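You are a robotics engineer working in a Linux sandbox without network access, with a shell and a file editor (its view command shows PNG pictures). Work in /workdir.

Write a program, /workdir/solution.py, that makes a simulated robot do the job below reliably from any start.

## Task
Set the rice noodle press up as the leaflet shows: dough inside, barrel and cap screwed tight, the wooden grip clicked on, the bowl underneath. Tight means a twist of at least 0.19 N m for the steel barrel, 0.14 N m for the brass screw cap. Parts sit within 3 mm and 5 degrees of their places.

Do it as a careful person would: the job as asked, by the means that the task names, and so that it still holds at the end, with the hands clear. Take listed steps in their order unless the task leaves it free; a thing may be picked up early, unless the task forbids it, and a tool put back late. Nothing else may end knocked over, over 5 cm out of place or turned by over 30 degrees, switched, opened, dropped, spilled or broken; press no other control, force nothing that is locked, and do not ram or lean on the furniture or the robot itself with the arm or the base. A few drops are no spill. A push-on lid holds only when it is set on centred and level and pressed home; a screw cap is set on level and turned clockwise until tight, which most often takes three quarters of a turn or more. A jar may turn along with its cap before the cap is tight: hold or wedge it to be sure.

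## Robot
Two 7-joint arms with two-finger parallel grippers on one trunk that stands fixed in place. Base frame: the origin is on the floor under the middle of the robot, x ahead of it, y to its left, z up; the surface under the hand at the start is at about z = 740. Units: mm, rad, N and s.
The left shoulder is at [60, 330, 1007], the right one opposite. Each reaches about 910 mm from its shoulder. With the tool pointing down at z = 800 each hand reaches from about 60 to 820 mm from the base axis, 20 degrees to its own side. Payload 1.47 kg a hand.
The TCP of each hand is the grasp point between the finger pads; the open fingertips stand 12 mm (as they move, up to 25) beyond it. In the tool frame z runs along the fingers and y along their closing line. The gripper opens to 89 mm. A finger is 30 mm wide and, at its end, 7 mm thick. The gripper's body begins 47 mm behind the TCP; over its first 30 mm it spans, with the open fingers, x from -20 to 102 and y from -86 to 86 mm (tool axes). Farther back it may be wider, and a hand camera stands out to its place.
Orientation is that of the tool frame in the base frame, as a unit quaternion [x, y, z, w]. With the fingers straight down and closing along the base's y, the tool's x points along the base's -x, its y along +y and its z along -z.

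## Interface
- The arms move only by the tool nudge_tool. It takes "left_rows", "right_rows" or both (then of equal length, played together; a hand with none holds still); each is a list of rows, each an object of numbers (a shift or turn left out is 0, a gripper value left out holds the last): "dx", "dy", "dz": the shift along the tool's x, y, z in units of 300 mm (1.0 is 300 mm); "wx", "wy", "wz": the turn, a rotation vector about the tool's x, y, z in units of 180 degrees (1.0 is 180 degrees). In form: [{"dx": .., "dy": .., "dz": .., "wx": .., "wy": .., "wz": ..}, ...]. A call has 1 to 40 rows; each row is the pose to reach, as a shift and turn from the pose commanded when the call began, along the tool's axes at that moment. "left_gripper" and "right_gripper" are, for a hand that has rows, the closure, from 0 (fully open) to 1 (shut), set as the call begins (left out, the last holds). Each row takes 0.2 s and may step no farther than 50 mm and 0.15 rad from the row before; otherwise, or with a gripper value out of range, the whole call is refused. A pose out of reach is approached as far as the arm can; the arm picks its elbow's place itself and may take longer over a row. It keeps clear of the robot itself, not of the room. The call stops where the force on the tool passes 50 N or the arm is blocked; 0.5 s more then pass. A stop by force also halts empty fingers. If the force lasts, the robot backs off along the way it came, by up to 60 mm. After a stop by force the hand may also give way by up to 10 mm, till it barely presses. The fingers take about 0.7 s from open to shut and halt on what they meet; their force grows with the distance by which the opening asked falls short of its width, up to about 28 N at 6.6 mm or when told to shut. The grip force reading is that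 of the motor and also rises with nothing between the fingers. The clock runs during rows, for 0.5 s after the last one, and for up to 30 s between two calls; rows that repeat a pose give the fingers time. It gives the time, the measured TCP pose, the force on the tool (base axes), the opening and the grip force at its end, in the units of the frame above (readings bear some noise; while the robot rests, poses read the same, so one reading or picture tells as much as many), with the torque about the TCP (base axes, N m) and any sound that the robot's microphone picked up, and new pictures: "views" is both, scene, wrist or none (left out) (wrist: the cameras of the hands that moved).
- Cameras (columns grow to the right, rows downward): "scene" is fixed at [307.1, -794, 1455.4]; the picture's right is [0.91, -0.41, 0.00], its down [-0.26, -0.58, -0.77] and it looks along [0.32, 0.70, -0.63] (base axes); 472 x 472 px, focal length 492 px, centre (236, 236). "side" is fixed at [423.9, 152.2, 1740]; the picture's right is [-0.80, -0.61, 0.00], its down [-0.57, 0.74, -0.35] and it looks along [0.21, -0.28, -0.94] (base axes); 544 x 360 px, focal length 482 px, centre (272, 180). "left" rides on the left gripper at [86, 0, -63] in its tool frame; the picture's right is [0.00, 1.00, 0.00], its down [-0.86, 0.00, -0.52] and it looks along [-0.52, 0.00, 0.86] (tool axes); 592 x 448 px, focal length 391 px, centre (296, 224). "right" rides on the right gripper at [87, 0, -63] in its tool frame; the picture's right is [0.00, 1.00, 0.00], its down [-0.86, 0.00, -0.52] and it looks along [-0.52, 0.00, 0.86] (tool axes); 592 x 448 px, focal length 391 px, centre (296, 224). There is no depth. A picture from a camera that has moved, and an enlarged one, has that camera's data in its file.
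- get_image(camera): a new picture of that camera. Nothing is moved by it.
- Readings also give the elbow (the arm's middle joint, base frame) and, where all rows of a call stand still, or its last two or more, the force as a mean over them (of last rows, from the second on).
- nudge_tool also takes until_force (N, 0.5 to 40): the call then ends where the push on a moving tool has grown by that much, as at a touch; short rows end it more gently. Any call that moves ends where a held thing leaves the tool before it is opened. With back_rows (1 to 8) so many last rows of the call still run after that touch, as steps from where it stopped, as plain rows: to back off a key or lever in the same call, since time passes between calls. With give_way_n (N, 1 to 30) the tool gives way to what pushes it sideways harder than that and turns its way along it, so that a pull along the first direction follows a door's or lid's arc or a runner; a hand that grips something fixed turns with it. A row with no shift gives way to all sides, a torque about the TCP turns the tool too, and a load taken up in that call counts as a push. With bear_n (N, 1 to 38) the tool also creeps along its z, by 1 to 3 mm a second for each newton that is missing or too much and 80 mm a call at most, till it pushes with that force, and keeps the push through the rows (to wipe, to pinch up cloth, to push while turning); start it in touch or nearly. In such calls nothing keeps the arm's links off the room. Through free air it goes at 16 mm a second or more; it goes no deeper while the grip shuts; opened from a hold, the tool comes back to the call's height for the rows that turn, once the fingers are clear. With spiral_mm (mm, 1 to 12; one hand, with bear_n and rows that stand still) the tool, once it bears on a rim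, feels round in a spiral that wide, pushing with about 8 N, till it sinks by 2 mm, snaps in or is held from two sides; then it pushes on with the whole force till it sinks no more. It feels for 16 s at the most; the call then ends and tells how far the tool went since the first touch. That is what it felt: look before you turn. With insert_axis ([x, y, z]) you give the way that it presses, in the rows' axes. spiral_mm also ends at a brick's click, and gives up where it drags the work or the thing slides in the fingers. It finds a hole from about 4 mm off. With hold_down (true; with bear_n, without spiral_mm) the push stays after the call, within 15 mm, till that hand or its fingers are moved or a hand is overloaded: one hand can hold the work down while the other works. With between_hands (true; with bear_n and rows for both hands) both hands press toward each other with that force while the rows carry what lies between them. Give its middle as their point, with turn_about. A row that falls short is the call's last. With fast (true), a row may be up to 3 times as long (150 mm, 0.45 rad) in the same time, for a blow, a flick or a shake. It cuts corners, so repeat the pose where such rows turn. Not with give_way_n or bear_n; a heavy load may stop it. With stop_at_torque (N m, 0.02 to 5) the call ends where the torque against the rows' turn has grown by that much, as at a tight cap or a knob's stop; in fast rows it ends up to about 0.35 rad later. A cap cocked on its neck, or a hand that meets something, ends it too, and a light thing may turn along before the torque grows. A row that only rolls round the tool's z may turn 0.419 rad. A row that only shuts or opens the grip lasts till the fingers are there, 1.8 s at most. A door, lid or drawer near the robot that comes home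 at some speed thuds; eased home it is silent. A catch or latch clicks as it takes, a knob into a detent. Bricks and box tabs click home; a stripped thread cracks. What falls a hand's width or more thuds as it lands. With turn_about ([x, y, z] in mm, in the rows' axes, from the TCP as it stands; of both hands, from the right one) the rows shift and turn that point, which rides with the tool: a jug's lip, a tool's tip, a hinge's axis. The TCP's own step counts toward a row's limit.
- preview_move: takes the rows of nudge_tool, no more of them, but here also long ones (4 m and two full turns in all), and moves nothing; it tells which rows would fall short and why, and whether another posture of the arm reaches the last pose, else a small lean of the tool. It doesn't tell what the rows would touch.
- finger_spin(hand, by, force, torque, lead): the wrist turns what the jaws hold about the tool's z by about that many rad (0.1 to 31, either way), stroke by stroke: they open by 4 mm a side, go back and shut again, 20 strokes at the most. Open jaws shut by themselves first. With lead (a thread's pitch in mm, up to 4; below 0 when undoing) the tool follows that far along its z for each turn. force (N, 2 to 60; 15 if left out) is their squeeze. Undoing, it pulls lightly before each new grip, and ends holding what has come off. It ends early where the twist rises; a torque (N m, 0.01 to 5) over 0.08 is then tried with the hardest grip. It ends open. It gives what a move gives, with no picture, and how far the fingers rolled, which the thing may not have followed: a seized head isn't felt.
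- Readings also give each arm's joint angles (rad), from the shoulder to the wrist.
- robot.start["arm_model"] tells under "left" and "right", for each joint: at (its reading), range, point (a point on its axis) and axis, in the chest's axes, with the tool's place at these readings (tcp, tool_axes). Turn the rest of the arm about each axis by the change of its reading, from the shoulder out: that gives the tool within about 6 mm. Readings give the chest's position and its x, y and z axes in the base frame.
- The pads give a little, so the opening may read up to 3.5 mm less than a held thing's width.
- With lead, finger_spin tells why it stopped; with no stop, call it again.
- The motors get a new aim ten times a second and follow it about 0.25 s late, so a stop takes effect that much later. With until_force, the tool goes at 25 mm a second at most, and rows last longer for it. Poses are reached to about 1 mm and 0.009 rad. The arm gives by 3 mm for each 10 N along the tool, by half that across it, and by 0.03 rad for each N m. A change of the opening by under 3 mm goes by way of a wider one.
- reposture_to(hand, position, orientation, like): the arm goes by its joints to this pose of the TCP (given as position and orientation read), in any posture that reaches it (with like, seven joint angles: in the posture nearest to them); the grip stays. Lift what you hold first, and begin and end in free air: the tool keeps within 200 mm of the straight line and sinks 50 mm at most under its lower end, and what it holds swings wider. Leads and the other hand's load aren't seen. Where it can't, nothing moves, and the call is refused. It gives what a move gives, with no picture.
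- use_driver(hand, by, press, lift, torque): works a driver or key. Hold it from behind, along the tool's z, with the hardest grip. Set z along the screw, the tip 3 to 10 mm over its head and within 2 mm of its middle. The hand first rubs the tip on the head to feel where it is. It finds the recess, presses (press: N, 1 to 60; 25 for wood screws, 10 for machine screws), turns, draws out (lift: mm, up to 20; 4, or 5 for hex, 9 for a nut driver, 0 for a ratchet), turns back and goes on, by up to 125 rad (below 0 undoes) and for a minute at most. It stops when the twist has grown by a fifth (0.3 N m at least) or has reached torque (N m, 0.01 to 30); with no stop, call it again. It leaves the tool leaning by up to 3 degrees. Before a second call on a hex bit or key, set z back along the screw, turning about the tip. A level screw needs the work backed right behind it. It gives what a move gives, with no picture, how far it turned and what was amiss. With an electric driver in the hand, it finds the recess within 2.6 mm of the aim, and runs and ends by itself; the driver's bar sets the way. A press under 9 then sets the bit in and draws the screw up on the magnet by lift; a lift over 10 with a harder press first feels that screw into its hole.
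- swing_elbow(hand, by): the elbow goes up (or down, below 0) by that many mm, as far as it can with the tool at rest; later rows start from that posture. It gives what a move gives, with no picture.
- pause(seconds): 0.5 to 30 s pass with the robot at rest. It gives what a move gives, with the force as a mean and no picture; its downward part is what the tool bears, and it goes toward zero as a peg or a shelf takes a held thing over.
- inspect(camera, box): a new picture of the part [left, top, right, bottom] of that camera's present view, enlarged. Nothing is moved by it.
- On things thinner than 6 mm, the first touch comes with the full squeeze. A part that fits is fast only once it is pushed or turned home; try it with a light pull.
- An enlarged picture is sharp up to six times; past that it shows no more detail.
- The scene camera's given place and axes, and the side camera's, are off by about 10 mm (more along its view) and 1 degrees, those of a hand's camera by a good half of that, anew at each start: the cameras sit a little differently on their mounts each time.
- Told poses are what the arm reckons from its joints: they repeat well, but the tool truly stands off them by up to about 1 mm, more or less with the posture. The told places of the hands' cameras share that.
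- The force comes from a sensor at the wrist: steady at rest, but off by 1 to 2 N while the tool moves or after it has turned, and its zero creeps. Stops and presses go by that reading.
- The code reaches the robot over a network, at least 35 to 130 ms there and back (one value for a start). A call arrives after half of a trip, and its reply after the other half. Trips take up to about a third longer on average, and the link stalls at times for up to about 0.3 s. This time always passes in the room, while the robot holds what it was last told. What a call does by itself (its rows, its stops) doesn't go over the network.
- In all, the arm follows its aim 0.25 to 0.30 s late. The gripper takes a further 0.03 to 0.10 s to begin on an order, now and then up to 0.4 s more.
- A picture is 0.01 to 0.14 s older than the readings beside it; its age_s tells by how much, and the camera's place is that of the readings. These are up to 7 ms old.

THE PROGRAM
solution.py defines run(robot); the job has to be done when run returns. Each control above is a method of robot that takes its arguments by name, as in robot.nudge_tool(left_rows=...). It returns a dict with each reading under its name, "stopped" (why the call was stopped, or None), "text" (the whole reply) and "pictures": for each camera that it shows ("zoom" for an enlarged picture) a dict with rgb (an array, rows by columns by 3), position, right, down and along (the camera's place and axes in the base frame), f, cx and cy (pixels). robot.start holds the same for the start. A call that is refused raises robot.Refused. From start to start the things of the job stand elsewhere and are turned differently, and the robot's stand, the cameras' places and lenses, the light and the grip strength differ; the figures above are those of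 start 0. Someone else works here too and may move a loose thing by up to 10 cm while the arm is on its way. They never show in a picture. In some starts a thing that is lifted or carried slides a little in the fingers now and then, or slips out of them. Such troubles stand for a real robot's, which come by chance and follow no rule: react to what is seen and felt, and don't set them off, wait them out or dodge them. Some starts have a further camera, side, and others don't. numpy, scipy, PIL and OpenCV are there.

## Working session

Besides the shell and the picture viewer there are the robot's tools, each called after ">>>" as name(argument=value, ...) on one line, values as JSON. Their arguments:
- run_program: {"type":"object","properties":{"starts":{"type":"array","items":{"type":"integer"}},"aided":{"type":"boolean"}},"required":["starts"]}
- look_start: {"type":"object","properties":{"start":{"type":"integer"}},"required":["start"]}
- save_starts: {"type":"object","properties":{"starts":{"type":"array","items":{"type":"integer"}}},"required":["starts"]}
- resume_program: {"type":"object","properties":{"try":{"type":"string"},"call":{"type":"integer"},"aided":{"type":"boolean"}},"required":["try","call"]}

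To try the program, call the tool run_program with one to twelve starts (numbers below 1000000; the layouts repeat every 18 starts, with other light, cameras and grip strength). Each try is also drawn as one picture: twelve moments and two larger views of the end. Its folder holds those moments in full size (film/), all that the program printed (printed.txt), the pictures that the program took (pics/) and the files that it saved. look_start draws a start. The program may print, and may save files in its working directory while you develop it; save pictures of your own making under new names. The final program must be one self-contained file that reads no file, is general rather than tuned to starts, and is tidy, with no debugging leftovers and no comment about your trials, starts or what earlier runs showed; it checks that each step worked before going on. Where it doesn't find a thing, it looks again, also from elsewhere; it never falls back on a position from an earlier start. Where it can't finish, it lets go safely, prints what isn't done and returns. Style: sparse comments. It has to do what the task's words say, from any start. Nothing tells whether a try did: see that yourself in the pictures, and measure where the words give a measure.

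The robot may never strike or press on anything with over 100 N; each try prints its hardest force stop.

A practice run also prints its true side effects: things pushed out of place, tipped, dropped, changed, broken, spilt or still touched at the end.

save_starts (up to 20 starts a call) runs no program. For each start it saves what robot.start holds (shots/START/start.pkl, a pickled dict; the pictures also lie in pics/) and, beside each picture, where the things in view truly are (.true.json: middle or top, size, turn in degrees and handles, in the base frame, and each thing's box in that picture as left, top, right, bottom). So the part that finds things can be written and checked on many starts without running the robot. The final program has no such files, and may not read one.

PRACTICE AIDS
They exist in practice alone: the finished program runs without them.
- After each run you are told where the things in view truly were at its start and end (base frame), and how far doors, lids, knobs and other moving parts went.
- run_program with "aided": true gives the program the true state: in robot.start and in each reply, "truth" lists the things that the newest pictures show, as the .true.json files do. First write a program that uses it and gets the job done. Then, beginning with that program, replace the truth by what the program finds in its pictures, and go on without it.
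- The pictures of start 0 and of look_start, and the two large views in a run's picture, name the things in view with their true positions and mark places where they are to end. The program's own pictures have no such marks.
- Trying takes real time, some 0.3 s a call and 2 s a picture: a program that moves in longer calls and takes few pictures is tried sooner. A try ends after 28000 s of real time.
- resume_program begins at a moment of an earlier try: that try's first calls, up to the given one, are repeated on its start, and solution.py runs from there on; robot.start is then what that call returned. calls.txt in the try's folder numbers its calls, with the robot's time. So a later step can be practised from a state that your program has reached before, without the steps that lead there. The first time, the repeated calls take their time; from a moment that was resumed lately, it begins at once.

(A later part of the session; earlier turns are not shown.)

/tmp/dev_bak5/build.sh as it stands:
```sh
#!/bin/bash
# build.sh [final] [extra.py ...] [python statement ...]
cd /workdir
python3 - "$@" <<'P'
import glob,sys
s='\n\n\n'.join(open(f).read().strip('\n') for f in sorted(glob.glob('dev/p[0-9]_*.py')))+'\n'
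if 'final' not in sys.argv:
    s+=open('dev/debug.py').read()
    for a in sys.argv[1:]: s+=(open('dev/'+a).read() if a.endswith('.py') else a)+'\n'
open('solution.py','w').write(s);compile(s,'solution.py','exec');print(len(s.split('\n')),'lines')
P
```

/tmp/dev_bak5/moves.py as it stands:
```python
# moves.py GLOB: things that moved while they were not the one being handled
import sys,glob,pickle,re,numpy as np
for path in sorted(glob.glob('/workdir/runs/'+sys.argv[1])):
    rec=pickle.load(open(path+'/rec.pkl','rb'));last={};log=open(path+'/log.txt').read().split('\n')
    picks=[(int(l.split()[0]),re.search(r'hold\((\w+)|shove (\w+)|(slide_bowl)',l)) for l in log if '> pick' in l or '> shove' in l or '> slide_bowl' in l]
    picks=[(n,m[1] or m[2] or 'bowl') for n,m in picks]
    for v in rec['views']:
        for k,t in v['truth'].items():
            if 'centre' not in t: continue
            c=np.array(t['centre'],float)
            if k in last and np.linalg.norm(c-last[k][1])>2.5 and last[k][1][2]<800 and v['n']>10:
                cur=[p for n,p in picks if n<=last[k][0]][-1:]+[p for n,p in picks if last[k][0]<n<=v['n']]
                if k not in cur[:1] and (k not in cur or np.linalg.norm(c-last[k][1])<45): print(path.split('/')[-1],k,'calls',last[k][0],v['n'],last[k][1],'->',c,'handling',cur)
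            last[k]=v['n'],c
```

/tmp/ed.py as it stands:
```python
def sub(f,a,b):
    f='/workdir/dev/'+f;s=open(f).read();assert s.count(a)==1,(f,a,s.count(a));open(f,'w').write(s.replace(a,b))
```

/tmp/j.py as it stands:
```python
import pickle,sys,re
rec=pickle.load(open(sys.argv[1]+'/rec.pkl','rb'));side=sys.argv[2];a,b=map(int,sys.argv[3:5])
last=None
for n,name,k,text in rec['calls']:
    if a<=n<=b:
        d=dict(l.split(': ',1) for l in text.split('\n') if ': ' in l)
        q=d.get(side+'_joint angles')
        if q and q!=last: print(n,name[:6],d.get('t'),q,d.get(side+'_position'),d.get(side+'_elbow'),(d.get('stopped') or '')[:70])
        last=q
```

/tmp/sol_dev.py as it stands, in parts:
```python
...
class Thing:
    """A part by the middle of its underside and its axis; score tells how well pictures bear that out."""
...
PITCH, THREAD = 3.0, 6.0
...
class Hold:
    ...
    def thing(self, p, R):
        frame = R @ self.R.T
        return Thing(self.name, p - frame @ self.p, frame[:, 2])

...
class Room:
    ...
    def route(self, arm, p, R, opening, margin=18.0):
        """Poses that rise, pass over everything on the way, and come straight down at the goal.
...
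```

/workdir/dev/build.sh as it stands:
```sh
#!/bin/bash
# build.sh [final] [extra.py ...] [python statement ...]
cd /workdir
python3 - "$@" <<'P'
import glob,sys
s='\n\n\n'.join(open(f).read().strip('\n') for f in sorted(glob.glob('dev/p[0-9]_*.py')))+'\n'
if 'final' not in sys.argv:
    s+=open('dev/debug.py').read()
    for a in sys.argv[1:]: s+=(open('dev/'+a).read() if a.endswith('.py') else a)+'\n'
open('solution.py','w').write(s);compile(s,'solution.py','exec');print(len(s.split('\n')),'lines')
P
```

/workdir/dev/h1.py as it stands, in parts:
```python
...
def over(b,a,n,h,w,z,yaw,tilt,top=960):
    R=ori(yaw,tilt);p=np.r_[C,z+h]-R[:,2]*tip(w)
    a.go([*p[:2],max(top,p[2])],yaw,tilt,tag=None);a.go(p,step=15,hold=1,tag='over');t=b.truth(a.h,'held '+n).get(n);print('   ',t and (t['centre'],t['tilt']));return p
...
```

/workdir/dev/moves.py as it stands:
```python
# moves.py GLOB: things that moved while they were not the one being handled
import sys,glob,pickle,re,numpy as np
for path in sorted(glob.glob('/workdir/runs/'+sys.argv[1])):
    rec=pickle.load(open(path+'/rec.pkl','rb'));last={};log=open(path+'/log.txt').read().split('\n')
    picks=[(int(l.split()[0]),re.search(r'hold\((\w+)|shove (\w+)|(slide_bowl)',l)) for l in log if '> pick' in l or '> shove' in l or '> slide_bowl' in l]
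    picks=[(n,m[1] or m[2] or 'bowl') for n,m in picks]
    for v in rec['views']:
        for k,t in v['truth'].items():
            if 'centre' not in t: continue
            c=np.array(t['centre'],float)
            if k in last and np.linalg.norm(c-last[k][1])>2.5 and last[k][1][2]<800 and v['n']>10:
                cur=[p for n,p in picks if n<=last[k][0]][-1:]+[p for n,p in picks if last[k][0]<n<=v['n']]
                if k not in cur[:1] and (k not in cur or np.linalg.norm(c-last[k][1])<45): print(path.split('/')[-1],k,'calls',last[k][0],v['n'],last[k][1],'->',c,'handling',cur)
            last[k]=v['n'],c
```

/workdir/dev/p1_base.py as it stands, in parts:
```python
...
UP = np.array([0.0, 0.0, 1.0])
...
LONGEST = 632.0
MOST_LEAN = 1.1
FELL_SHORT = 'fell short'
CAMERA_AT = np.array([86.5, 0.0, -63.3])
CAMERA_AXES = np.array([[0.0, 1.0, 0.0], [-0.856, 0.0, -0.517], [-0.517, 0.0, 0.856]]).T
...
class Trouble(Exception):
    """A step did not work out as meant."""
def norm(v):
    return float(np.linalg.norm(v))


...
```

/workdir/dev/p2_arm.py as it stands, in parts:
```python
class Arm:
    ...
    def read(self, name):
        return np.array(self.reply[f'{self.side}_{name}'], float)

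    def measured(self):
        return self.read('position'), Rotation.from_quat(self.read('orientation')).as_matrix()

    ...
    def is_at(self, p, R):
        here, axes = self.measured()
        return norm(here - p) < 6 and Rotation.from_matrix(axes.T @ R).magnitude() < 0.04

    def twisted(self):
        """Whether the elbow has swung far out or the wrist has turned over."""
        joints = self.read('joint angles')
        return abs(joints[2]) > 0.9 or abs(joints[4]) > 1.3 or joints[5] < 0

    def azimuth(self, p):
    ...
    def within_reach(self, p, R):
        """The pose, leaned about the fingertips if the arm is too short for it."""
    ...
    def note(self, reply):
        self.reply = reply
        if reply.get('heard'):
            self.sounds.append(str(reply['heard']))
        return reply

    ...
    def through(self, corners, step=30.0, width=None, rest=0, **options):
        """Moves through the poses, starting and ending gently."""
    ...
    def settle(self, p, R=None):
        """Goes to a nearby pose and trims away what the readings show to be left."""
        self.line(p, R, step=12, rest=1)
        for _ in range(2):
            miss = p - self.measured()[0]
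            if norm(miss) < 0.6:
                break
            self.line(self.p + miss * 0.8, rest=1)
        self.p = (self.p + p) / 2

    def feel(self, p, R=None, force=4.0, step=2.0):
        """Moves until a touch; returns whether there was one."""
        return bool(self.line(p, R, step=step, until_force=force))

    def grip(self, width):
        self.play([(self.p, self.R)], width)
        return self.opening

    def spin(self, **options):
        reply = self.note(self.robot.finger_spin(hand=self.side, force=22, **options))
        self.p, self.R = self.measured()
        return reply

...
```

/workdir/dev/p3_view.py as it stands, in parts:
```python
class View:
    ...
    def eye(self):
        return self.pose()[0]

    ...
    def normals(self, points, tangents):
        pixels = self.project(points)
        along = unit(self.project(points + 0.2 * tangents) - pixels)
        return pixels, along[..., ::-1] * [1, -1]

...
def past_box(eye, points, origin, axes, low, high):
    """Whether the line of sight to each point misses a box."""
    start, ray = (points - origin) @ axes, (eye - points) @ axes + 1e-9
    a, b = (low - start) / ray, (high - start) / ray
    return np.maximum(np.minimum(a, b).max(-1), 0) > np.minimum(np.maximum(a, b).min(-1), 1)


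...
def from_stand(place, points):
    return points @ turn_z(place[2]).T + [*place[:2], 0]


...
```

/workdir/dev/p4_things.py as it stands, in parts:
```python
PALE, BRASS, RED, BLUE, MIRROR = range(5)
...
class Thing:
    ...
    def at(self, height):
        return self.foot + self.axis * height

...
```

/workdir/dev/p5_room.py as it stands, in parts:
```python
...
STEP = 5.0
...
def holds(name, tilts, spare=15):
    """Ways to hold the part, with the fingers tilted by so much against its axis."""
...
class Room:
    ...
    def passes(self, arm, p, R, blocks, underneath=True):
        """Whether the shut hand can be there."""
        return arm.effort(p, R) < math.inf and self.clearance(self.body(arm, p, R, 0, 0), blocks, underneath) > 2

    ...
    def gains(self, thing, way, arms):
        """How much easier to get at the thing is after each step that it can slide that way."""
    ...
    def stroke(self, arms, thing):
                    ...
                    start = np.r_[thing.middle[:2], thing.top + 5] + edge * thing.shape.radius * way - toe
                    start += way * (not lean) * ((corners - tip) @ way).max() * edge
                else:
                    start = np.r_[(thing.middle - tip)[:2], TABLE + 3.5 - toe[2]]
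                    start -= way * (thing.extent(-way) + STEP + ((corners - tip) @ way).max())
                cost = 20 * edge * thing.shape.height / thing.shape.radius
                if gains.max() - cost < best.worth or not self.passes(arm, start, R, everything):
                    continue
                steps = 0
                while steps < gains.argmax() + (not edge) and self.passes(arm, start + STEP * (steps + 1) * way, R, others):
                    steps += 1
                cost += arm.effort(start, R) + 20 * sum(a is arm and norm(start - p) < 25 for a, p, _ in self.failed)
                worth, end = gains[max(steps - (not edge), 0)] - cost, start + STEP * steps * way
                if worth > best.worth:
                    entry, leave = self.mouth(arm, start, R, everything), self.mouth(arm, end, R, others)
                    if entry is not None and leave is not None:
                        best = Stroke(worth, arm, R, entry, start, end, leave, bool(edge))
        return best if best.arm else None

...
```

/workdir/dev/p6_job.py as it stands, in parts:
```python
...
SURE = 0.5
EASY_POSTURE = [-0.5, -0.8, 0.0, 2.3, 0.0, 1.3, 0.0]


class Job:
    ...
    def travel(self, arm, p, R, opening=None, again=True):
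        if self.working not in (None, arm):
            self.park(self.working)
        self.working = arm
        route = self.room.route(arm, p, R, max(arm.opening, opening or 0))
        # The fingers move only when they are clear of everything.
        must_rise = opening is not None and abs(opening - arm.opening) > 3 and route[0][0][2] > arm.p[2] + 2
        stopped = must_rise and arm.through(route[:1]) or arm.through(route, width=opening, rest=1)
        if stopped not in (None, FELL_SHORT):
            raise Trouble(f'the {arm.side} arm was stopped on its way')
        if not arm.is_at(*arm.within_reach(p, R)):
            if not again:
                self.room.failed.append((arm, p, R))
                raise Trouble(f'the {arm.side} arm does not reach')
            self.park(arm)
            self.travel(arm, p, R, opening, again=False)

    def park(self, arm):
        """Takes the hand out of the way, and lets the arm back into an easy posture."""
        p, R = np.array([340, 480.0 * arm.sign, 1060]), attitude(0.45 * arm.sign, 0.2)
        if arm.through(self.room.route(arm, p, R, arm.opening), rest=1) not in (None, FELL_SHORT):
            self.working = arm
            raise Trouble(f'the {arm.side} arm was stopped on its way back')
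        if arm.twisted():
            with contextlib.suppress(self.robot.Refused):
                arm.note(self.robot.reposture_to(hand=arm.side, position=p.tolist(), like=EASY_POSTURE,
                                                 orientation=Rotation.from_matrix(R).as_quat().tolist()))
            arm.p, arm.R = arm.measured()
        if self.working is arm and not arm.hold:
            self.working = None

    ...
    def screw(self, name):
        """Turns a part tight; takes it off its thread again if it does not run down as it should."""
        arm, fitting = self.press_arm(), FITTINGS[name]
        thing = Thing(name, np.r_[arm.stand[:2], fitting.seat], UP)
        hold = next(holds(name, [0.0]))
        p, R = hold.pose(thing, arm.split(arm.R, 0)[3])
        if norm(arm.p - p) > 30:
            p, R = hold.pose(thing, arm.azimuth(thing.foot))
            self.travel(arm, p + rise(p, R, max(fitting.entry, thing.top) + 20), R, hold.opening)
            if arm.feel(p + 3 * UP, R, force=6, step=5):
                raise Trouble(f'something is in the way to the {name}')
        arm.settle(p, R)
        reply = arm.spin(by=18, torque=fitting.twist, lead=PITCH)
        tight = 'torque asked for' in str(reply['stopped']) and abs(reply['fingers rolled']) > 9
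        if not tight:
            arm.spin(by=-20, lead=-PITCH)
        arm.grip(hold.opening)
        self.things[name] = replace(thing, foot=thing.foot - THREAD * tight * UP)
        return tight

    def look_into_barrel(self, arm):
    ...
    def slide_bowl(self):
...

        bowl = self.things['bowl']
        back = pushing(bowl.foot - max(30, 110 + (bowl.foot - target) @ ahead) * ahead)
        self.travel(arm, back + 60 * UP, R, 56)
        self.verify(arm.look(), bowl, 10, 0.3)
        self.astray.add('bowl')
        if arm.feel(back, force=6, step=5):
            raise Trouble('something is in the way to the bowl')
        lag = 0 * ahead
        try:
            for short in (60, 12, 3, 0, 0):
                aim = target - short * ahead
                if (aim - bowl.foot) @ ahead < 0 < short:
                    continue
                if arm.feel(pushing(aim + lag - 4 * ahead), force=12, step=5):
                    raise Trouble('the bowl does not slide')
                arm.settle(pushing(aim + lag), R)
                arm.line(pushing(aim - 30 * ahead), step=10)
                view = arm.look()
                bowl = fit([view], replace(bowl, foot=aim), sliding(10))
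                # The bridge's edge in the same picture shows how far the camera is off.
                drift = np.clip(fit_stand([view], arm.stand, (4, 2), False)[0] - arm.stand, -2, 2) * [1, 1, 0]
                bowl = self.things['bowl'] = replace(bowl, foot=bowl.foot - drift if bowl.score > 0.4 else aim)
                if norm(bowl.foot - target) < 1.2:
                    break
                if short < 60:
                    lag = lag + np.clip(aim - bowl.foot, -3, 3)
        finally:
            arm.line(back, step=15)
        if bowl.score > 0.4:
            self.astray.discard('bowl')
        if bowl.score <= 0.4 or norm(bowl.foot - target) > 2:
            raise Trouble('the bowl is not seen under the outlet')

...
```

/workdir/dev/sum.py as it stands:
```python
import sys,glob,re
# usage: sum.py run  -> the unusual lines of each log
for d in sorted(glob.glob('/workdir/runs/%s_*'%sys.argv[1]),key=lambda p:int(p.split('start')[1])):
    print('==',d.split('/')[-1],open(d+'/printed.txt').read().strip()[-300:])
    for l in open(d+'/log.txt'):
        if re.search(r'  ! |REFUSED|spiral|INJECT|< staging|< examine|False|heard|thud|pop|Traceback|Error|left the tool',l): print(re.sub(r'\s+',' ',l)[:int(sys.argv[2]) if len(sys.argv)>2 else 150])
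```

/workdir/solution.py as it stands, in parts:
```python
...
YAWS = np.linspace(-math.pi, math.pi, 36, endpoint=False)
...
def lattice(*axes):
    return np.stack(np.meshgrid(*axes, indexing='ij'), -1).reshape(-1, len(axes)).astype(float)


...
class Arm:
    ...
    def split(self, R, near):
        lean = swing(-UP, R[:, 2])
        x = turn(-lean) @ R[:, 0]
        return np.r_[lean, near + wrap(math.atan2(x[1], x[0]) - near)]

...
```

```bash
cd /workdir; cat > /tmp/e1.py <<'E'
exec(open('/tmp/ed.py').read())
sub('p2_arm.py','''    def twisted(self):
        """Whether the elbow has swung far out or the wrist has turned over."""
        joints = self.read('joint angles')
        return abs(joints[2]) > 0.9 or abs(joints[4]) > 1.3 or joints[5] < 0
''','''    def twisted(self, most):
        """Whether the elbow has swung out by more than that or the wrist has turned over."""
        joints = self.read('joint angles')
        return abs(joints[2]) > most or abs(joints[4]) > 1.3 or joints[5] < 0

    def cramped(self):
        """Whether a joint of the upper arm is near its end."""
        return abs(self.read('joint angles')[[0, 2]]).max() > 2.5
''')
sub('p2_arm.py','''    def spin(self, **options):''','''    def reposture(self, p, R):
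        with contextlib.suppress(self.robot.Refused):
            self.note(self.robot.reposture_to(hand=self.side, position=p.tolist(), like=EASY_POSTURE,
                                              orientation=Rotation.from_matrix(R).as_quat().tolist()))
        self.p, self.R = self.measured()

    def spin(self, **options):''')
sub('p6_job.py',"EASY_POSTURE = [-0.5, -0.8, 0.0, 2.3, 0.0, 1.3, 0.0]\n","")
sub('p1_base.py',"MOST_LEAN = 1.1\n","MOST_LEAN = 1.1\nEASY_POSTURE = [-0.5, -0.8, 0.0, 2.3, 0.0, 1.3, 0.0]\n")
sub('p6_job.py',"        if not arm.is_at(*arm.within_reach(p, R)):\n","        if not arm.is_at(*arm.within_reach(p, R)) or again and arm.cramped():\n")
sub('p6_job.py','''        if arm.through(self.room.route(arm, p, R, arm.opening), rest=1) not in (None, FELL_SHORT):
            self.working = arm
            raise Trouble(f'the {arm.side} arm was stopped on its way back')
        if arm.twisted():
            with contextlib.suppress(self.robot.Refused):
                arm.note(self.robot.reposture_to(hand=arm.side, position=p.tolist(), like=EASY_POSTURE,
                                                 orientation=Rotation.from_matrix(R).as_quat().tolist()))
            arm.p, arm.R = arm.measured()
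        if self.working''','''        for _ in range(2):
            stopped = arm.through(self.room.route(arm, p, R, arm.opening), rest=1)
            here, axes = arm.measured()
            if stopped not in (None, FELL_SHORT) or norm(here - p) < 100:
                break
            # A joint at its end holds the arm fast till it takes another posture.
            arm.reposture(here + 15 * UP, axes)
        if stopped not in (None, FELL_SHORT) or norm(here - p) >= 100:
            self.working = arm
            raise Trouble(f'the {arm.side} arm was stopped on its way back')
        if arm.twisted(0.3):
            arm.reposture(p, R)
        if self.working''')
sub('p6_job.py',"        if arm.twisted():\n            self.park(arm)\n        p, R = hold.pose","        if arm.twisted(0.9):\n            self.park(arm)\n        p, R = hold.pose")
sub('p6_job.py','''        thing = Thing(name, np.r_[arm.stand[:2], fitting.seat], UP)
        hold = next(''','''        thing = Thing(name, np.r_[arm.stand[:2], self.things[name].foot[2]], UP)
        hold = next(''')
sub('p6_job.py','''        tight = 'torque asked for' in str(reply['stopped']) and abs(reply['fingers rolled']) > 9
        if not tight:
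            arm.spin(by=-20, lead=-PITCH)
        arm.grip(hold.opening)
        self.things[name] = replace(thing, foot=thing.foot - THREAD * tight * UP)
        return tight
''','''        depth = fitting.seat - thing.foot[2] + abs(reply['fingers rolled']) * PITCH / (2 * math.pi)
        tight = 'torque asked for' in str(reply['stopped']) and depth > 0.7 * THREAD
        hindered = 'no room' in str(reply['stopped'])
        if not tight and not hindered:
            arm.spin(by=-20, lead=-PITCH)
            depth = 0
        arm.grip(hold.opening)
        self.things[name] = replace(thing, foot=np.r_[arm.stand[:2], fitting.seat - min(depth, THREAD)])
        if hindered:
            self.park(arm)
            raise Trouble(f'the arm has no room to turn the {name}')
        return tight
''')
sub('p6_job.py',"        lag = 0 * ahead\n","        lag, lags = 0 * ahead, []\n")
sub('p6_job.py',"                    lag = lag + np.clip(aim - bowl.foot, -3, 3)\n","                    lags.append(lag + np.clip(aim - bowl.foot, -3, 3))\n                    lag = np.mean(lags, 0)\n")
E
python3 /tmp/e1.py && dev/build.sh; grep -h "spin \[" runs/02[789]*/log.txt runs/031*/log.txt | sed 's/.*spin//' | sed 's/rolled: [0-9.]*/rolled/' | sort | uniq -c; grep -h "spin \[" runs/02[789]*/log.txt runs/031*/log.txt | grep -o "rolled: [0-9.]*" | cut -d' ' -f2 | sort -n | awk '{printf "%s ",$1}' | cut -c1-600
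```

```text
1844 lines
      1  ['fingers rolled', 'strokes: 0', 'stopped: the wrist has no room to roll']
      1  ['fingers rolled', 'strokes: 6', 'stopped: the arm has no room for the strokes']
      8  ['fingers rolled', 'strokes: 6', 'stopped: the twist at the wrist rose to the torque asked for']
     41  ['fingers rolled', 'strokes: 7', 'stopped: the twist at the wrist rose to the torque asked for']
      8  ['fingers rolled', 'strokes: 8', 'stopped: the twist at the wrist rose to the torque asked for']
0.0 0.733 11.659 11.676 11.676 11.694 11.694 11.711 11.886 12.025 12.427 12.427 12.427 12.427 12.427 12.427 12.427 12.427 12.427 12.427 12.427 12.444 12.444 12.444 12.444 12.444 12.444 12.444 12.514 12.549 12.566 12.566 12.584 12.601 12.601 12.619 12.619 12.619 12.636 12.654 12.689 12.689 12.706 12.723 12.741 12.758 12.758 12.793 12.811 12.811 12.811 12.828 12.828 12.863 12.863 12.898 12.915 12.915 13.439 
```

>>> run_program(starts=[34,36,37,39,40,41,42,43], aided=true)

```text
start 34: the program ran to its end; ended at 500 s after 206 calls; force stops 0; side effects: none; picture: runs/034_start34/film.png
truly, at the start (base frame, mm): brass noodle disc middle [596.0, 183.0, 748.0], turned 1.0 degrees; roll of rice dough middle [495.0, 301.0, 762.0], turned 168.0 degrees; press plunger middle [746.0, 55.0, 782.0], turned -158.0 degrees; blue-rimmed rice bowl middle [783.0, -119.0, 763.0], turned 0.0 degrees; steel barrel middle [528.0, 72.0, 787.0], turned 11.0 degrees; brass screw cap middle [567.0, -265.0, 750.0], turned 88.0 degrees; wooden palm grip middle [511.0, -97.0, 759.0], turned -168.0 degrees
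truly, at the end (base frame, mm): brass noodle disc middle [650.0, -1.0, 833.0], turned -9.0 degrees; roll of rice dough middle [649.0, 1.0, 863.0], turned 150.0 degrees; press plunger middle [650.0, 1.0, 928.0], turned -168.0 degrees; blue-rimmed rice bowl middle [649.0, 1.0, 763.0], turned 26.0 degrees; steel barrel middle [650.0, 0.0, 873.0], turned 21.0 degrees; brass screw cap middle [650.0, 0.0, 919.0], turned 118.0 degrees; wooden palm grip middle [650.0, 1.0, 978.0], turned -158.0 degrees
t 500 calls 206

start 36: the program ran to its end; ended at 518 s after 213 calls; force stops 0; side effects: none; picture: runs/034_start36/film.png
truly, at the start (base frame, mm): brass noodle disc middle [627.0, 175.0, 748.0], turned 116.0 degrees; roll of rice dough middle [578.0, 65.0, 762.0], turned -31.0 degrees; press plunger middle [763.0, -221.0, 782.0], turned 112.0 degrees; blue-rimmed rice bowl middle [719.0, -451.0, 763.0], turned 0.0 degrees; steel barrel middle [540.0, -122.0, 787.0], turned 165.0 degrees; brass screw cap middle [577.0, -393.0, 750.0], turned -145.0 degrees; wooden palm grip middle [780.0, -91.0, 759.0], turned 36.0 degrees; blue dough plate middle [684.0, 141.0, 742.0], turned -64.0 degrees
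truly, at the end (base frame, mm): brass noodle disc middle [650.0, -99.0, 833.0], turned 96.0 degrees; roll of rice dough middle [650.0, -98.0, 863.0], turned -60.0 degrees; press plunger middle [650.0, -99.0, 928.0], turned 122.0 degrees; blue-rimmed rice bowl middle [651.0, -101.0, 763.0], turned 21.0 degrees; steel barrel middle [650.0, -100.0, 873.0], turned 165.0 degrees; brass screw cap middle [650.0, -100.0, 919.0], turned -130.0 degrees; wooden palm grip middle [650.0, -99.0, 978.0], turned -14.0 degrees
t 518 calls 213

start 37: the program ran to its end; ended at 536 s after 207 calls; force stops 0; side effects: none; picture: runs/034_start37/film.png
truly, at the start (base frame, mm): brass noodle disc middle [602.0, 242.0, 748.0], turned -72.0 degrees; roll of rice dough middle [730.0, 234.0, 767.0], turned 62.0 degrees; press plunger middle [554.0, -176.0, 782.0], turned 103.0 degrees; blue-rimmed rice bowl middle [579.0, -435.0, 763.0], turned -19.0 degrees; steel barrel middle [714.0, 20.0, 787.0], turned -141.0 degrees; brass screw cap middle [635.0, -170.0, 750.0], turned -151.0 degrees; wooden palm grip middle [758.0, -81.0, 759.0], turned 15.0 degrees; blue dough plate middle [753.0, 200.0, 742.0], turned -99.0 degrees
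truly, at the end (base frame, mm): brass noodle disc middle [651.0, -1.0, 833.0], turned -91.0 degrees; roll of rice dough middle [649.0, 1.0, 863.0], turned 45.0 degrees; press plunger middle [650.0, 0.0, 928.0], turned 123.0 degrees; blue-rimmed rice bowl middle [649.0, 0.0, 763.0], turned 3.0 degrees; steel barrel middle [650.0, 0.0, 873.0], turned 179.0 degrees; brass screw cap middle [650.0, 0.0, 919.0], turned -119.0 degrees; wooden palm grip middle [650.0, 0.0, 978.0], turned 36.0 degrees
t 536 calls 207

start 39: the program ran to its end; ended at 579 s after 224 calls; force stops 0; side effects: none; picture: runs/034_start39/film.png
truly, at the start (base frame, mm): brass noodle disc middle [624.0, 123.0, 748.0], turned 127.0 degrees; roll of rice dough middle [774.0, 199.0, 765.0], turned 97.0 degrees; press plunger middle [579.0, -39.0, 782.0], turned -41.0 degrees; blue-rimmed rice bowl middle [711.0, -368.0, 763.0], turned 12.0 degrees; steel barrel middle [755.0, 60.0, 787.0], turned 100.0 degrees; brass screw cap middle [624.0, -233.0, 750.0], turned -109.0 degrees; wooden palm grip middle [480.0, -19.0, 759.0], turned 47.0 degrees
truly, at the end (base frame, mm): brass noodle disc middle [650.0, -50.0, 833.0], turned 106.0 degrees; roll of rice dough middle [650.0, -50.0, 863.0], turned 48.0 degrees; press plunger middle [650.0, -48.0, 928.0], turned -61.0 degrees; blue-rimmed rice bowl middle [650.0, -49.0, 763.0], turned 34.0 degrees; steel barrel middle [650.0, -50.0, 873.0], turned 70.0 degrees; brass screw cap middle [650.0, -50.0, 919.0], turned -89.0 degrees; wooden palm grip middle [650.0, -48.0, 978.0], turned 27.0 degrees
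t 579 calls 224

start 40: the program ran to its end; ended at 577 s after 233 calls; force stops 0; side effects: none; picture: runs/034_start40/film.png
truly, at the start (base frame, mm): brass noodle disc middle [754.0, 9.0, 748.0], turned 159.0 degrees; roll of rice dough middle [736.0, -77.0, 762.0], turned 82.0 degrees; press plunger middle [704.0, -304.0, 782.0], turned 88.0 degrees; blue-rimmed rice bowl middle [774.0, -421.0, 763.0], turned 125.0 degrees; steel barrel middle [661.0, 216.0, 787.0], turned 179.0 degrees; brass screw cap middle [547.0, -321.0, 750.0], turned -87.0 degrees; wooden palm grip middle [766.0, -228.0, 759.0], turned -96.0 degrees; blue dough plate middle [730.0, 110.0, 742.0], turned -90.0 degrees
truly, at the end (base frame, mm): brass noodle disc middle [650.0, -99.0, 833.0], turned 119.0 degrees; roll of rice dough middle [650.0, -101.0, 863.0], turned 113.0 degrees; press plunger middle [651.0, -100.0, 928.0], turned 108.0 degrees; blue-rimmed rice bowl middle [649.0, -99.0, 763.0], turned 157.0 degrees; steel barrel middle [650.0, -100.0, 873.0], turned 139.0 degrees; brass screw cap middle [650.0, -100.0, 919.0], turned -67.0 degrees; wooden palm grip middle [651.0, -100.0, 978.0], turned -86.0 degrees
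t 577 calls 233

start 41: the program ran to its end; ended at 626 s after 255 calls; force stops 0; side effects: none; picture: runs/034_start41/film.png
truly, at the start (base frame, mm): brass noodle disc middle [582.0, 225.0, 748.0], turned 52.0 degrees; roll of rice dough middle [751.0, 111.0, 762.0], turned -161.0 degrees; press plunger middle [711.0, 19.0, 782.0], turned 146.0 degrees; blue-rimmed rice bowl middle [506.0, -373.0, 763.0], turned -175.0 degrees; steel barrel middle [696.0, 339.0, 787.0], turned 20.0 degrees; brass screw cap middle [539.0, -90.0, 750.0], turned 177.0 degrees; wooden palm grip middle [689.0, -192.0, 759.0], turned 129.0 degrees
truly, at the end (base frame, mm): brass noodle disc middle [650.0, 0.0, 833.0], turned 32.0 degrees; roll of rice dough middle [651.0, 1.0, 863.0], turned 165.0 degrees; press plunger middle [649.0, 1.0, 928.0], turned -154.0 degrees; blue-rimmed rice bowl middle [650.0, 1.0, 763.0], turned -157.0 degrees; steel barrel middle [650.0, 0.0, 873.0], turned -14.0 degrees; brass screw cap middle [650.0, 0.0, 919.0], turned 179.0 degrees; wooden palm grip middle [649.0, 1.0, 978.0], turned -34.0 degrees
t 626 calls 254

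start 42: the program ran to its end; ended at 536 s after 215 calls; force stops 0; side effects: none; picture: runs/034_start42/film.png
truly, at the start (base frame, mm): brass noodle disc middle [808.0, 72.0, 748.0], turned -68.0 degrees; roll of rice dough middle [639.0, 232.0, 762.0], turned 4.0 degrees; press plunger middle [503.0, -162.0, 782.0], turned -19.0 degrees; blue-rimmed rice bowl middle [751.0, -369.0, 763.0], turned 59.0 degrees; steel barrel middle [494.0, -53.0, 787.0], turned -77.0 degrees; brass screw cap middle [716.0, -224.0, 750.0], turned -110.0 degrees; wooden palm grip middle [724.0, -122.0, 759.0], turned -86.0 degrees; blue dough plate middle [730.0, 260.0, 742.0], turned -90.0 degrees
truly, at the end (base frame, mm): brass noodle disc middle [650.0, 49.0, 833.0], turned -79.0 degrees; roll of rice dough middle [651.0, 51.0, 863.0], turned -16.0 degrees; press plunger middle [650.0, 50.0, 928.0], turned 10.0 degrees; blue-rimmed rice bowl middle [649.0, 50.0, 763.0], turned 99.0 degrees; steel barrel middle [650.0, 50.0, 873.0], turned -87.0 degrees; brass screw cap middle [650.0, 50.0, 919.0], turned -70.0 degrees; wooden palm grip middle [650.0, 50.0, 978.0], turned -66.0 degrees
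t 536 calls 215

start 43: the program ran to its end; ended at 558 s after 236 calls; force stops 0; side effects: none; picture: runs/034_start43/film.png
truly, at the start (base frame, mm): brass noodle disc middle [590.0, 112.0, 748.0], turned -27.0 degrees; roll of rice dough middle [441.0, -102.0, 762.0], turned -100.0 degrees; press plunger middle [553.0, -68.0, 782.0], turned 55.0 degrees; blue-rimmed rice bowl middle [707.0, -466.0, 763.0], turned 153.0 degrees; steel barrel middle [541.0, 210.0, 787.0], turned 149.0 degrees; brass screw cap middle [688.0, -281.0, 750.0], turned -114.0 degrees; wooden palm grip middle [763.0, -85.0, 759.0], turned 159.0 degrees; blue dough plate middle [730.0, 110.0, 742.0], turned -90.0 degrees
truly, at the end (base frame, mm): brass noodle disc middle [650.0, -100.0, 833.0], turned -59.0 degrees; roll of rice dough middle [650.0, -99.0, 863.0], turned -123.0 degrees; press plunger middle [651.0, -99.0, 928.0], turned 34.0 degrees; blue-rimmed rice bowl middle [651.0, -100.0, 763.0], turned 176.0 degrees; steel barrel middle [650.0, -100.0, 873.0], turned 110.0 degrees; brass screw cap middle [650.0, -100.0, 919.0], turned -95.0 degrees; wooden palm grip middle [651.0, -99.0, 978.0], turned 158.0 degrees
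t 558 calls 236
```

```bash
cd /workdir; python3 dev/sum.py 034 130 | grep -v "< examine dough"; python3 dev/moves.py '034_*'; grep -c reposture runs/034*/log.txt; grep -h reposture runs/034*/log.txt | grep -v "None$" | head; rm -rf /tmp/dev_bak6; cp -r dev /tmp/dev_bak6
dev/build.sh final; python3 - <<'E'
import ast,re,collections
s=open('/workdir/solution.py').read();t=ast.parse(s)
defs=[]
for n in ast.walk(t):
    if isinstance(n,(ast.FunctionDef,ast.ClassDef)): defs.append(n.name)
    if isinstance(n,(ast.Import,ast.ImportFrom)): defs+=[(a.asname or a.name) for a in n.names]
for n in t.body:
    if isinstance(n,ast.Assign):
        defs+=[x.id for tt in n.targets for x in ast.walk(tt) if isinstance(x,ast.Name)]
attrs={n.attr for n in ast.walk(t) if isinstance(n,ast.Attribute) and isinstance(n.ctx,ast.Store)}
loads=collections.Counter([n.id for n in ast.walk(t) if isinstance(n,ast.Name) and isinstance(n.ctx,ast.Load)]+[n.attr for n in ast.walk(t) if isinstance(n,ast.Attribute) and isinstance(n.ctx,ast.Load)])
print('unused',[d for d in set(defs)|attrs if not loads[d] and not d.startswith('__')])
for f in ast.walk(t):
    if isinstance(f,ast.FunctionDef):
        st={n.id for n in ast.walk(f) if isinstance(n,ast.Name) and isinstance(n.ctx,ast.Store)}|{a.arg for a in f.args.args}
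        ld={n.id for n in ast.walk(f) if isinstance(n,ast.Name) and isinstance(n.ctx,ast.Load)}
        u=st-ld-{'_','self'}
        if u: print(f.name,u)
print([(i+1,len(l)) for i,l in enumerate(s.split('\n')) if len(l)>120])
print([l.strip() for l in s.split('\n') if '#' in l])
E
```

```text
== 034_start34 t 500 calls 206
== 034_start36 t 518 calls 213
 126 301.8 ! pick the cap is not where it was 
 126 301.8 ! fit_part the cap is not where it was 
 135 319.1 < examine cap[ 640.4 -340.4 739.4]^0 s0.91 m86 | err [-0.6 0.6 -0.6] tilt 0 age 0 
== 034_start37 t 536 calls 207
 122 308.6 ! pick the cap is not where it was 
 122 308.6 ! fit_part the cap is not where it was 
 131 325.7 < examine cap[ 559.8 -204.4 739.7]^0 s0.93 m84 | err [-1.2 -0.4 -0.3] tilt 0 age 0 
== 034_start39 t 579 calls 224
 40 100.0 < staging plan(L hold(dough 0.36 o51) yaw -0.1 cost 1.3 -> dough[640. 340. 740.]^0 s0.00 m0) 
== 034_start40 t 577 calls 233
 43 105.5 < staging plan(R hold(dough 0.24 o51) yaw 0.0 cost 1.2 -> dough[580. 100. 740.]^0 s0.00 m0) 
== 034_start41 t 626 calls 254
 138 323.4 ! pick the cap is not where it was 
 138 323.4 ! fit_part the cap is not where it was 
 147 338.9 < examine cap[529.8 -38.2 739.4]^0 s0.86 m80 | err [-1.2 0.8 -0.6] tilt 0 age 0 
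 175 457.4 stop: row 10 (right hand): the held thing left the tool [639.3, -116.4, 953.1] [0.0, 0.2, 2.2] 0.0 
 175 457.4 ! insert the right arm was stopped on its way 
 175 457.4 ! fit_part the right arm was stopped on its way 
 185 473.4 < examine grip[ 580. -156.7 753.2]^66 s0.95 m73 | err [-1.5 0.5 -0.1] tilt 67 age 0 
 185 473.4 < staging plan(R hold(grip -0.36 o63) yaw -5.6 cost 0.9 -> grip[ 560. -200. 740.]^0 s0.00 m0) 
 195 517.1 REFUSED reposture_to it found no way there; nothing moved 
== 034_start42 t 536 calls 215
== 034_start43 t 558 calls 236
 44 109.6 < staging plan(R hold(grip 0.24 o63) yaw 0.3 cost 0.6 -> grip[ 560. -300. 740.]^0 s0.00 m0) 
 129 311.8 stop: row 7 (right hand): the held thing left the tool [556.7, -68.8, 948.5] [-0.5, -0.5, 2.4] 0.0 
 129 311.8 ! insert the right arm was stopped on its way 
 129 311.8 ! fit_part the right arm was stopped on its way 
 139 330.1 < examine plunger[552.9 -66.5 741.1]^0 s0.88 m71 | err [-0.1 0.5 1.6] tilt 0 age 0 
runs/034_start34/log.txt:4
runs/034_start36/log.txt:3
runs/034_start37/log.txt:4
runs/034_start39/log.txt:4
runs/034_start40/log.txt:5
runs/034_start41/log.txt:6
runs/034_start42/log.txt:3
runs/034_start43/log.txt:4
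 195  517.1        REFUSED reposture_to it found no way there; nothing moved
1757 lines
unused ['run']
[(382, 125), (506, 122), (537, 125), (942, 121), (1102, 123), (1119, 124)]
['# The stand in its own frame: x across the bridge, y along it.', '# A standing part is noticed by a ring (skin, inner and outer radius, height), a fallen one by a patch', '# (skin, radius, height).', '# Lying steel mirrors the ceiling instead of the table.', "# The fingers' corners have to clear the table both when the part stands and when it lies.", '# Moving', '# The fingers move only when they are clear of everything.', '# A joint at its end holds the arm fast till it takes another posture.', '# Finding', '# Handling', '# The press', '# A chamfer has shown the hand the way.', "# The bridge's edge in the same picture shows how far the camera is off.", '# What the growing press would put out of reach is fetched beforehand.']
```

```bash
cd /workdir; python3 /tmp/j.py runs/034_start41 right 184 202; awk '$1>=185 && $1<=200' runs/034_start41/log.txt | cut -c1-170; awk 'length>120 {print FILENAME": "$0}' dev/p[1-6]*.py
```

```text
184 nudge_ 473.4 [0.274, 0.077, 0.028, 2.375, -1.499, -0.035, -0.042] [524.2, -97.1, 895.5] [132.1, -308.1, 1294.9] 
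186 nudge_ 497.0 [-0.216, -0.752, -0.201, 2.445, -0.161, 1.237, 0.11] [339.5, -480.2, 1060.7] [-100.8, -305.0, 1256.0] 
187 nudge_ 501.5 [2.164, -0.932, -1.716, 2.468, 0.925, -0.56, -1.724] [554.5, -176.4, 831.2] [237.0, -499.7, 1176.0] 
189 nudge_ 502.4 [2.166, -0.927, -1.716, 2.464, 0.93, -0.553, -1.726] [556.0, -176.5, 832.5] [237.1, -499.0, 1177.1] 
190 nudge_ 505.2 [2.229, -1.108, -1.845, 2.457, 0.73, -0.661, -1.7] [556.0, -176.5, 781.3] [264.0, -511.9, 1125.0] 
191 nudge_ 506.2 [2.229, -1.14, -1.843, 2.452, 0.731, -0.679, -1.726] [555.8, -176.3, 777.0] [266.2, -515.0, 1117.1] 
193 nudge_ 508.1 [2.227, -1.14, -1.843, 2.452, 0.731, -0.679, -1.726] [555.7, -176.2, 777.1] [266.2, -515.0, 1117.1] 
194 nudge_ 512.5 [2.957, -0.752, -2.58, 1.552, -0.333, 1.318, 0.288] [567.6, -198.3, 798.7] [294.0, -344.9, 1191.0] 
195 nudge_ 517.1 [2.149, 0.782, -2.8, 2.433, 0.307, 1.276, -0.337] [340.6, -480.4, 1060.3] [-19.1, -177.0, 1249.9] 
196 nudge_ 521.7 [2.758, -0.883, -2.279, 1.532, -0.565, 1.398, 0.428] [568.6, -199.8, 798.0] [304.9, -386.0, 1167.0] 
197 nudge_ 524.5 [2.761, -0.913, -2.29, 1.541, -0.588, 1.368, 0.438] [568.0, -198.8, 780.0] [310.0, -386.9, 1159.2] 
199 nudge_ 527.4 [2.735, -0.846, -2.234, 1.52, -0.55, 1.456, 0.429] [567.6, -198.4, 828.3] [298.0, -387.0, 1177.1] 
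201 nudge_ 532.2 [2.082, 0.806, -2.754, 2.433, 0.346, 1.295, -0.372] [338.8, -479.1, 1059.9] [-10.1, -165.0, 1245.1] 
202 repost 536.6 [-0.637, -0.731, 0.098, 2.443, 0.093, 1.229, -0.129] [340.0, -480.4, 1060.1] [-63.0, -233.0, 1260.0] 
 185  473.4        < examine grip[ 580.  -156.7  753.2]^66 s0.95 m73 | err [-1.5  0.5 -0.1] tilt 67 age 0
 185  473.4      < search True 
 185  473.4      > staging grip[ 580.  -156.7  754.1]^66 s0.95 m73
 185  473.4      < staging plan(R hold(grip -0.36 o63) yaw -5.6 cost 0.9 -> grip[ 560. -200.  740.]^0 s0.00 m0) 
 185  473.4      > pick plan(R hold(grip -0.36 o63) yaw -5.6 cost 0.9 -> grip[ 560. -200.  740.]^0 s0.00 m0)
 188  501.5        fit verify grip s=0.92 m=62 foot [ 580.7 -156.5  754.2] d [0.7 0.1 0.1] da 0.000 lean 66.1 | err [-0.9  0.6  0.9] prior [-1.5  0.5  0.7] tilt 67
 192  506.2        fit verify grip s=0.68 m=45 foot [ 581.1 -156.5  754.3] d [0.4 0.1 0.1] da 0.000 lean 66.1 | err [-0.5  0.7  1. ] prior [-0.9  0.6  0.9] tilt 67
 193  508.1      > set_down R [ 567.7 -198.6  778.7] R
 195  517.1        REFUSED reposture_to it found no way there; nothing moved
 197  524.5        stop: row 11 (right hand): touch  [568.0, -198.8, 780.0] [0.2, 0.1, 0.0] 48.0
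 200  527.4        fit verify grip s=0.80 m=64 foot [ 557.7 -201.   740. ] d [-2.6 -0.8  0. ] da 0.000 lean 0.0 | err [-2.3 -0.   0. ] prior [0.3 0.7 0. ] tilt 0
 200  527.4    > pick plan(R hold(grip 0.24 o63) yaw 0.2 cost 0.3 -> grip[648.9   0.4 987. ]^0 s0.00 m0)
dev/p3_view.py:             clear &= past_box(self.eye, points, *self.tool, (-16, side * (gap + 0.5), -50), (16, side * (gap + 17), tip + 1))
dev/p4_things.py:             facing = [(around @ eye - r) * self.normals[j, 0] + (eye[2] - z) * self.normals[j, 1] > 0 for j in (k - 1, k)]
dev/p4_things.py:     'barrel': Shape([(26.5, 0), (29.8, 0), (29.8, 12), (25, 12), (25, 94), (24, 95), (23, 95), (22, 94), (22, 9), (26.5, 9)],
dev/p5_room.py:                 rows += [(*at[:2], self.stand[2], *size, 0) for at in from_stand(self.stand, lattice([x], [y, -y], [0]))]
dev/p5_room.py:         for arm, yaw, lean, roll in itertools.product(arms, YAWS[::3], (0, 0.3, 0.6, 0.85, 1.09), np.arange(-3, 4) * 0.52):
dev/p5_room.py:                 while steps < gains.argmax() + (not edge) and self.passes(arm, start + STEP * (steps + 1) * way, R, others):
```

```bash
cd /workdir; cat > /tmp/e2.py <<'E'
exec(open('/tmp/ed.py').read())
sub('p6_job.py',"or again and arm.cramped():\n","or again and arm.cramped() and not arm.hold:\n")
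sub('p6_job.py',"        hold = next(holds(name, [0.0]))\n","        hold = next(holds(name, [0.0]))\n        if arm.cramped():\n            self.park(arm)\n")
sub('p3_view.py',"            clear &= past_box(self.eye, points, *self.tool, (-16, side * (gap + 0.5), -50), (16, side * (gap + 17), tip + 1))\n",
"            finger = (-16, side * (gap + 0.5), -50), (16, side * (gap + 17), tip + 1)\n            clear &= past_box(self.eye, points, *self.tool, *finger)\n")
sub('p4_things.py',"            facing = [(around @ eye - r) * self.normals[j, 0] + (eye[2] - z) * self.normals[j, 1] > 0 for j in (k - 1, k)]\n",
"            facing = [(around @ eye - r) * outward + (eye[2] - z) * upward > 0\n                      for outward, upward in self.normals[[k - 1, k]]]\n")
sub('p4_things.py',"""(23, 95), (22, 94), (22, 9), (26.5, 9)],
                    [PALE,""","""(23, 95), (22, 94),
                     (22, 9), (26.5, 9)],
                    [PALE,""")
sub('p5_room.py',"                rows += [(*at[:2], self.stand[2], *size, 0) for at in from_stand(self.stand, lattice([x], [y, -y], [0]))]\n",
"                pair = from_stand(self.stand, lattice([x], [y, -y], [0]))\n                rows += [(*at[:2], self.stand[2], *size, 0) for at in pair]\n")
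sub('p5_room.py',"        for arm, yaw, lean, roll in itertools.product(arms, YAWS[::3], (0, 0.3, 0.6, 0.85, 1.09), np.arange(-3, 4) * 0.52):\n",
"        leans, rolls = (0, 0.3, 0.6, 0.85, 1.09), np.arange(-3, 4) * 0.52\n        for arm, yaw, lean, roll in itertools.product(arms, YAWS[::3], leans, rolls):\n")
sub('p5_room.py',"""                steps = 0
                while steps < gains.argmax() + (not edge) and self.passes(arm, start + STEP * (steps + 1) * way, R, others):
""","""                steps, useful = 0, gains.argmax() + (not edge)
                while steps < useful and self.passes(arm, start + STEP * (steps + 1) * way, R, others):
""")
E
python3 /tmp/e2.py && dev/build.sh final && awk 'length>120' solution.py | wc -l; grep -nE "open\(|pickle|truth|print\(" solution.py; cd /workdir && python3 -c "import solution; print('imports fine')"; rm -rf __pycache__; md5sum solution.py
```

```text
1764 lines
0
1761:        print(f'Not done: {", ".join(left)} ({trouble}).')
imports fine
66a061742d46fa919011fc88776f4ec3  solution.py
```

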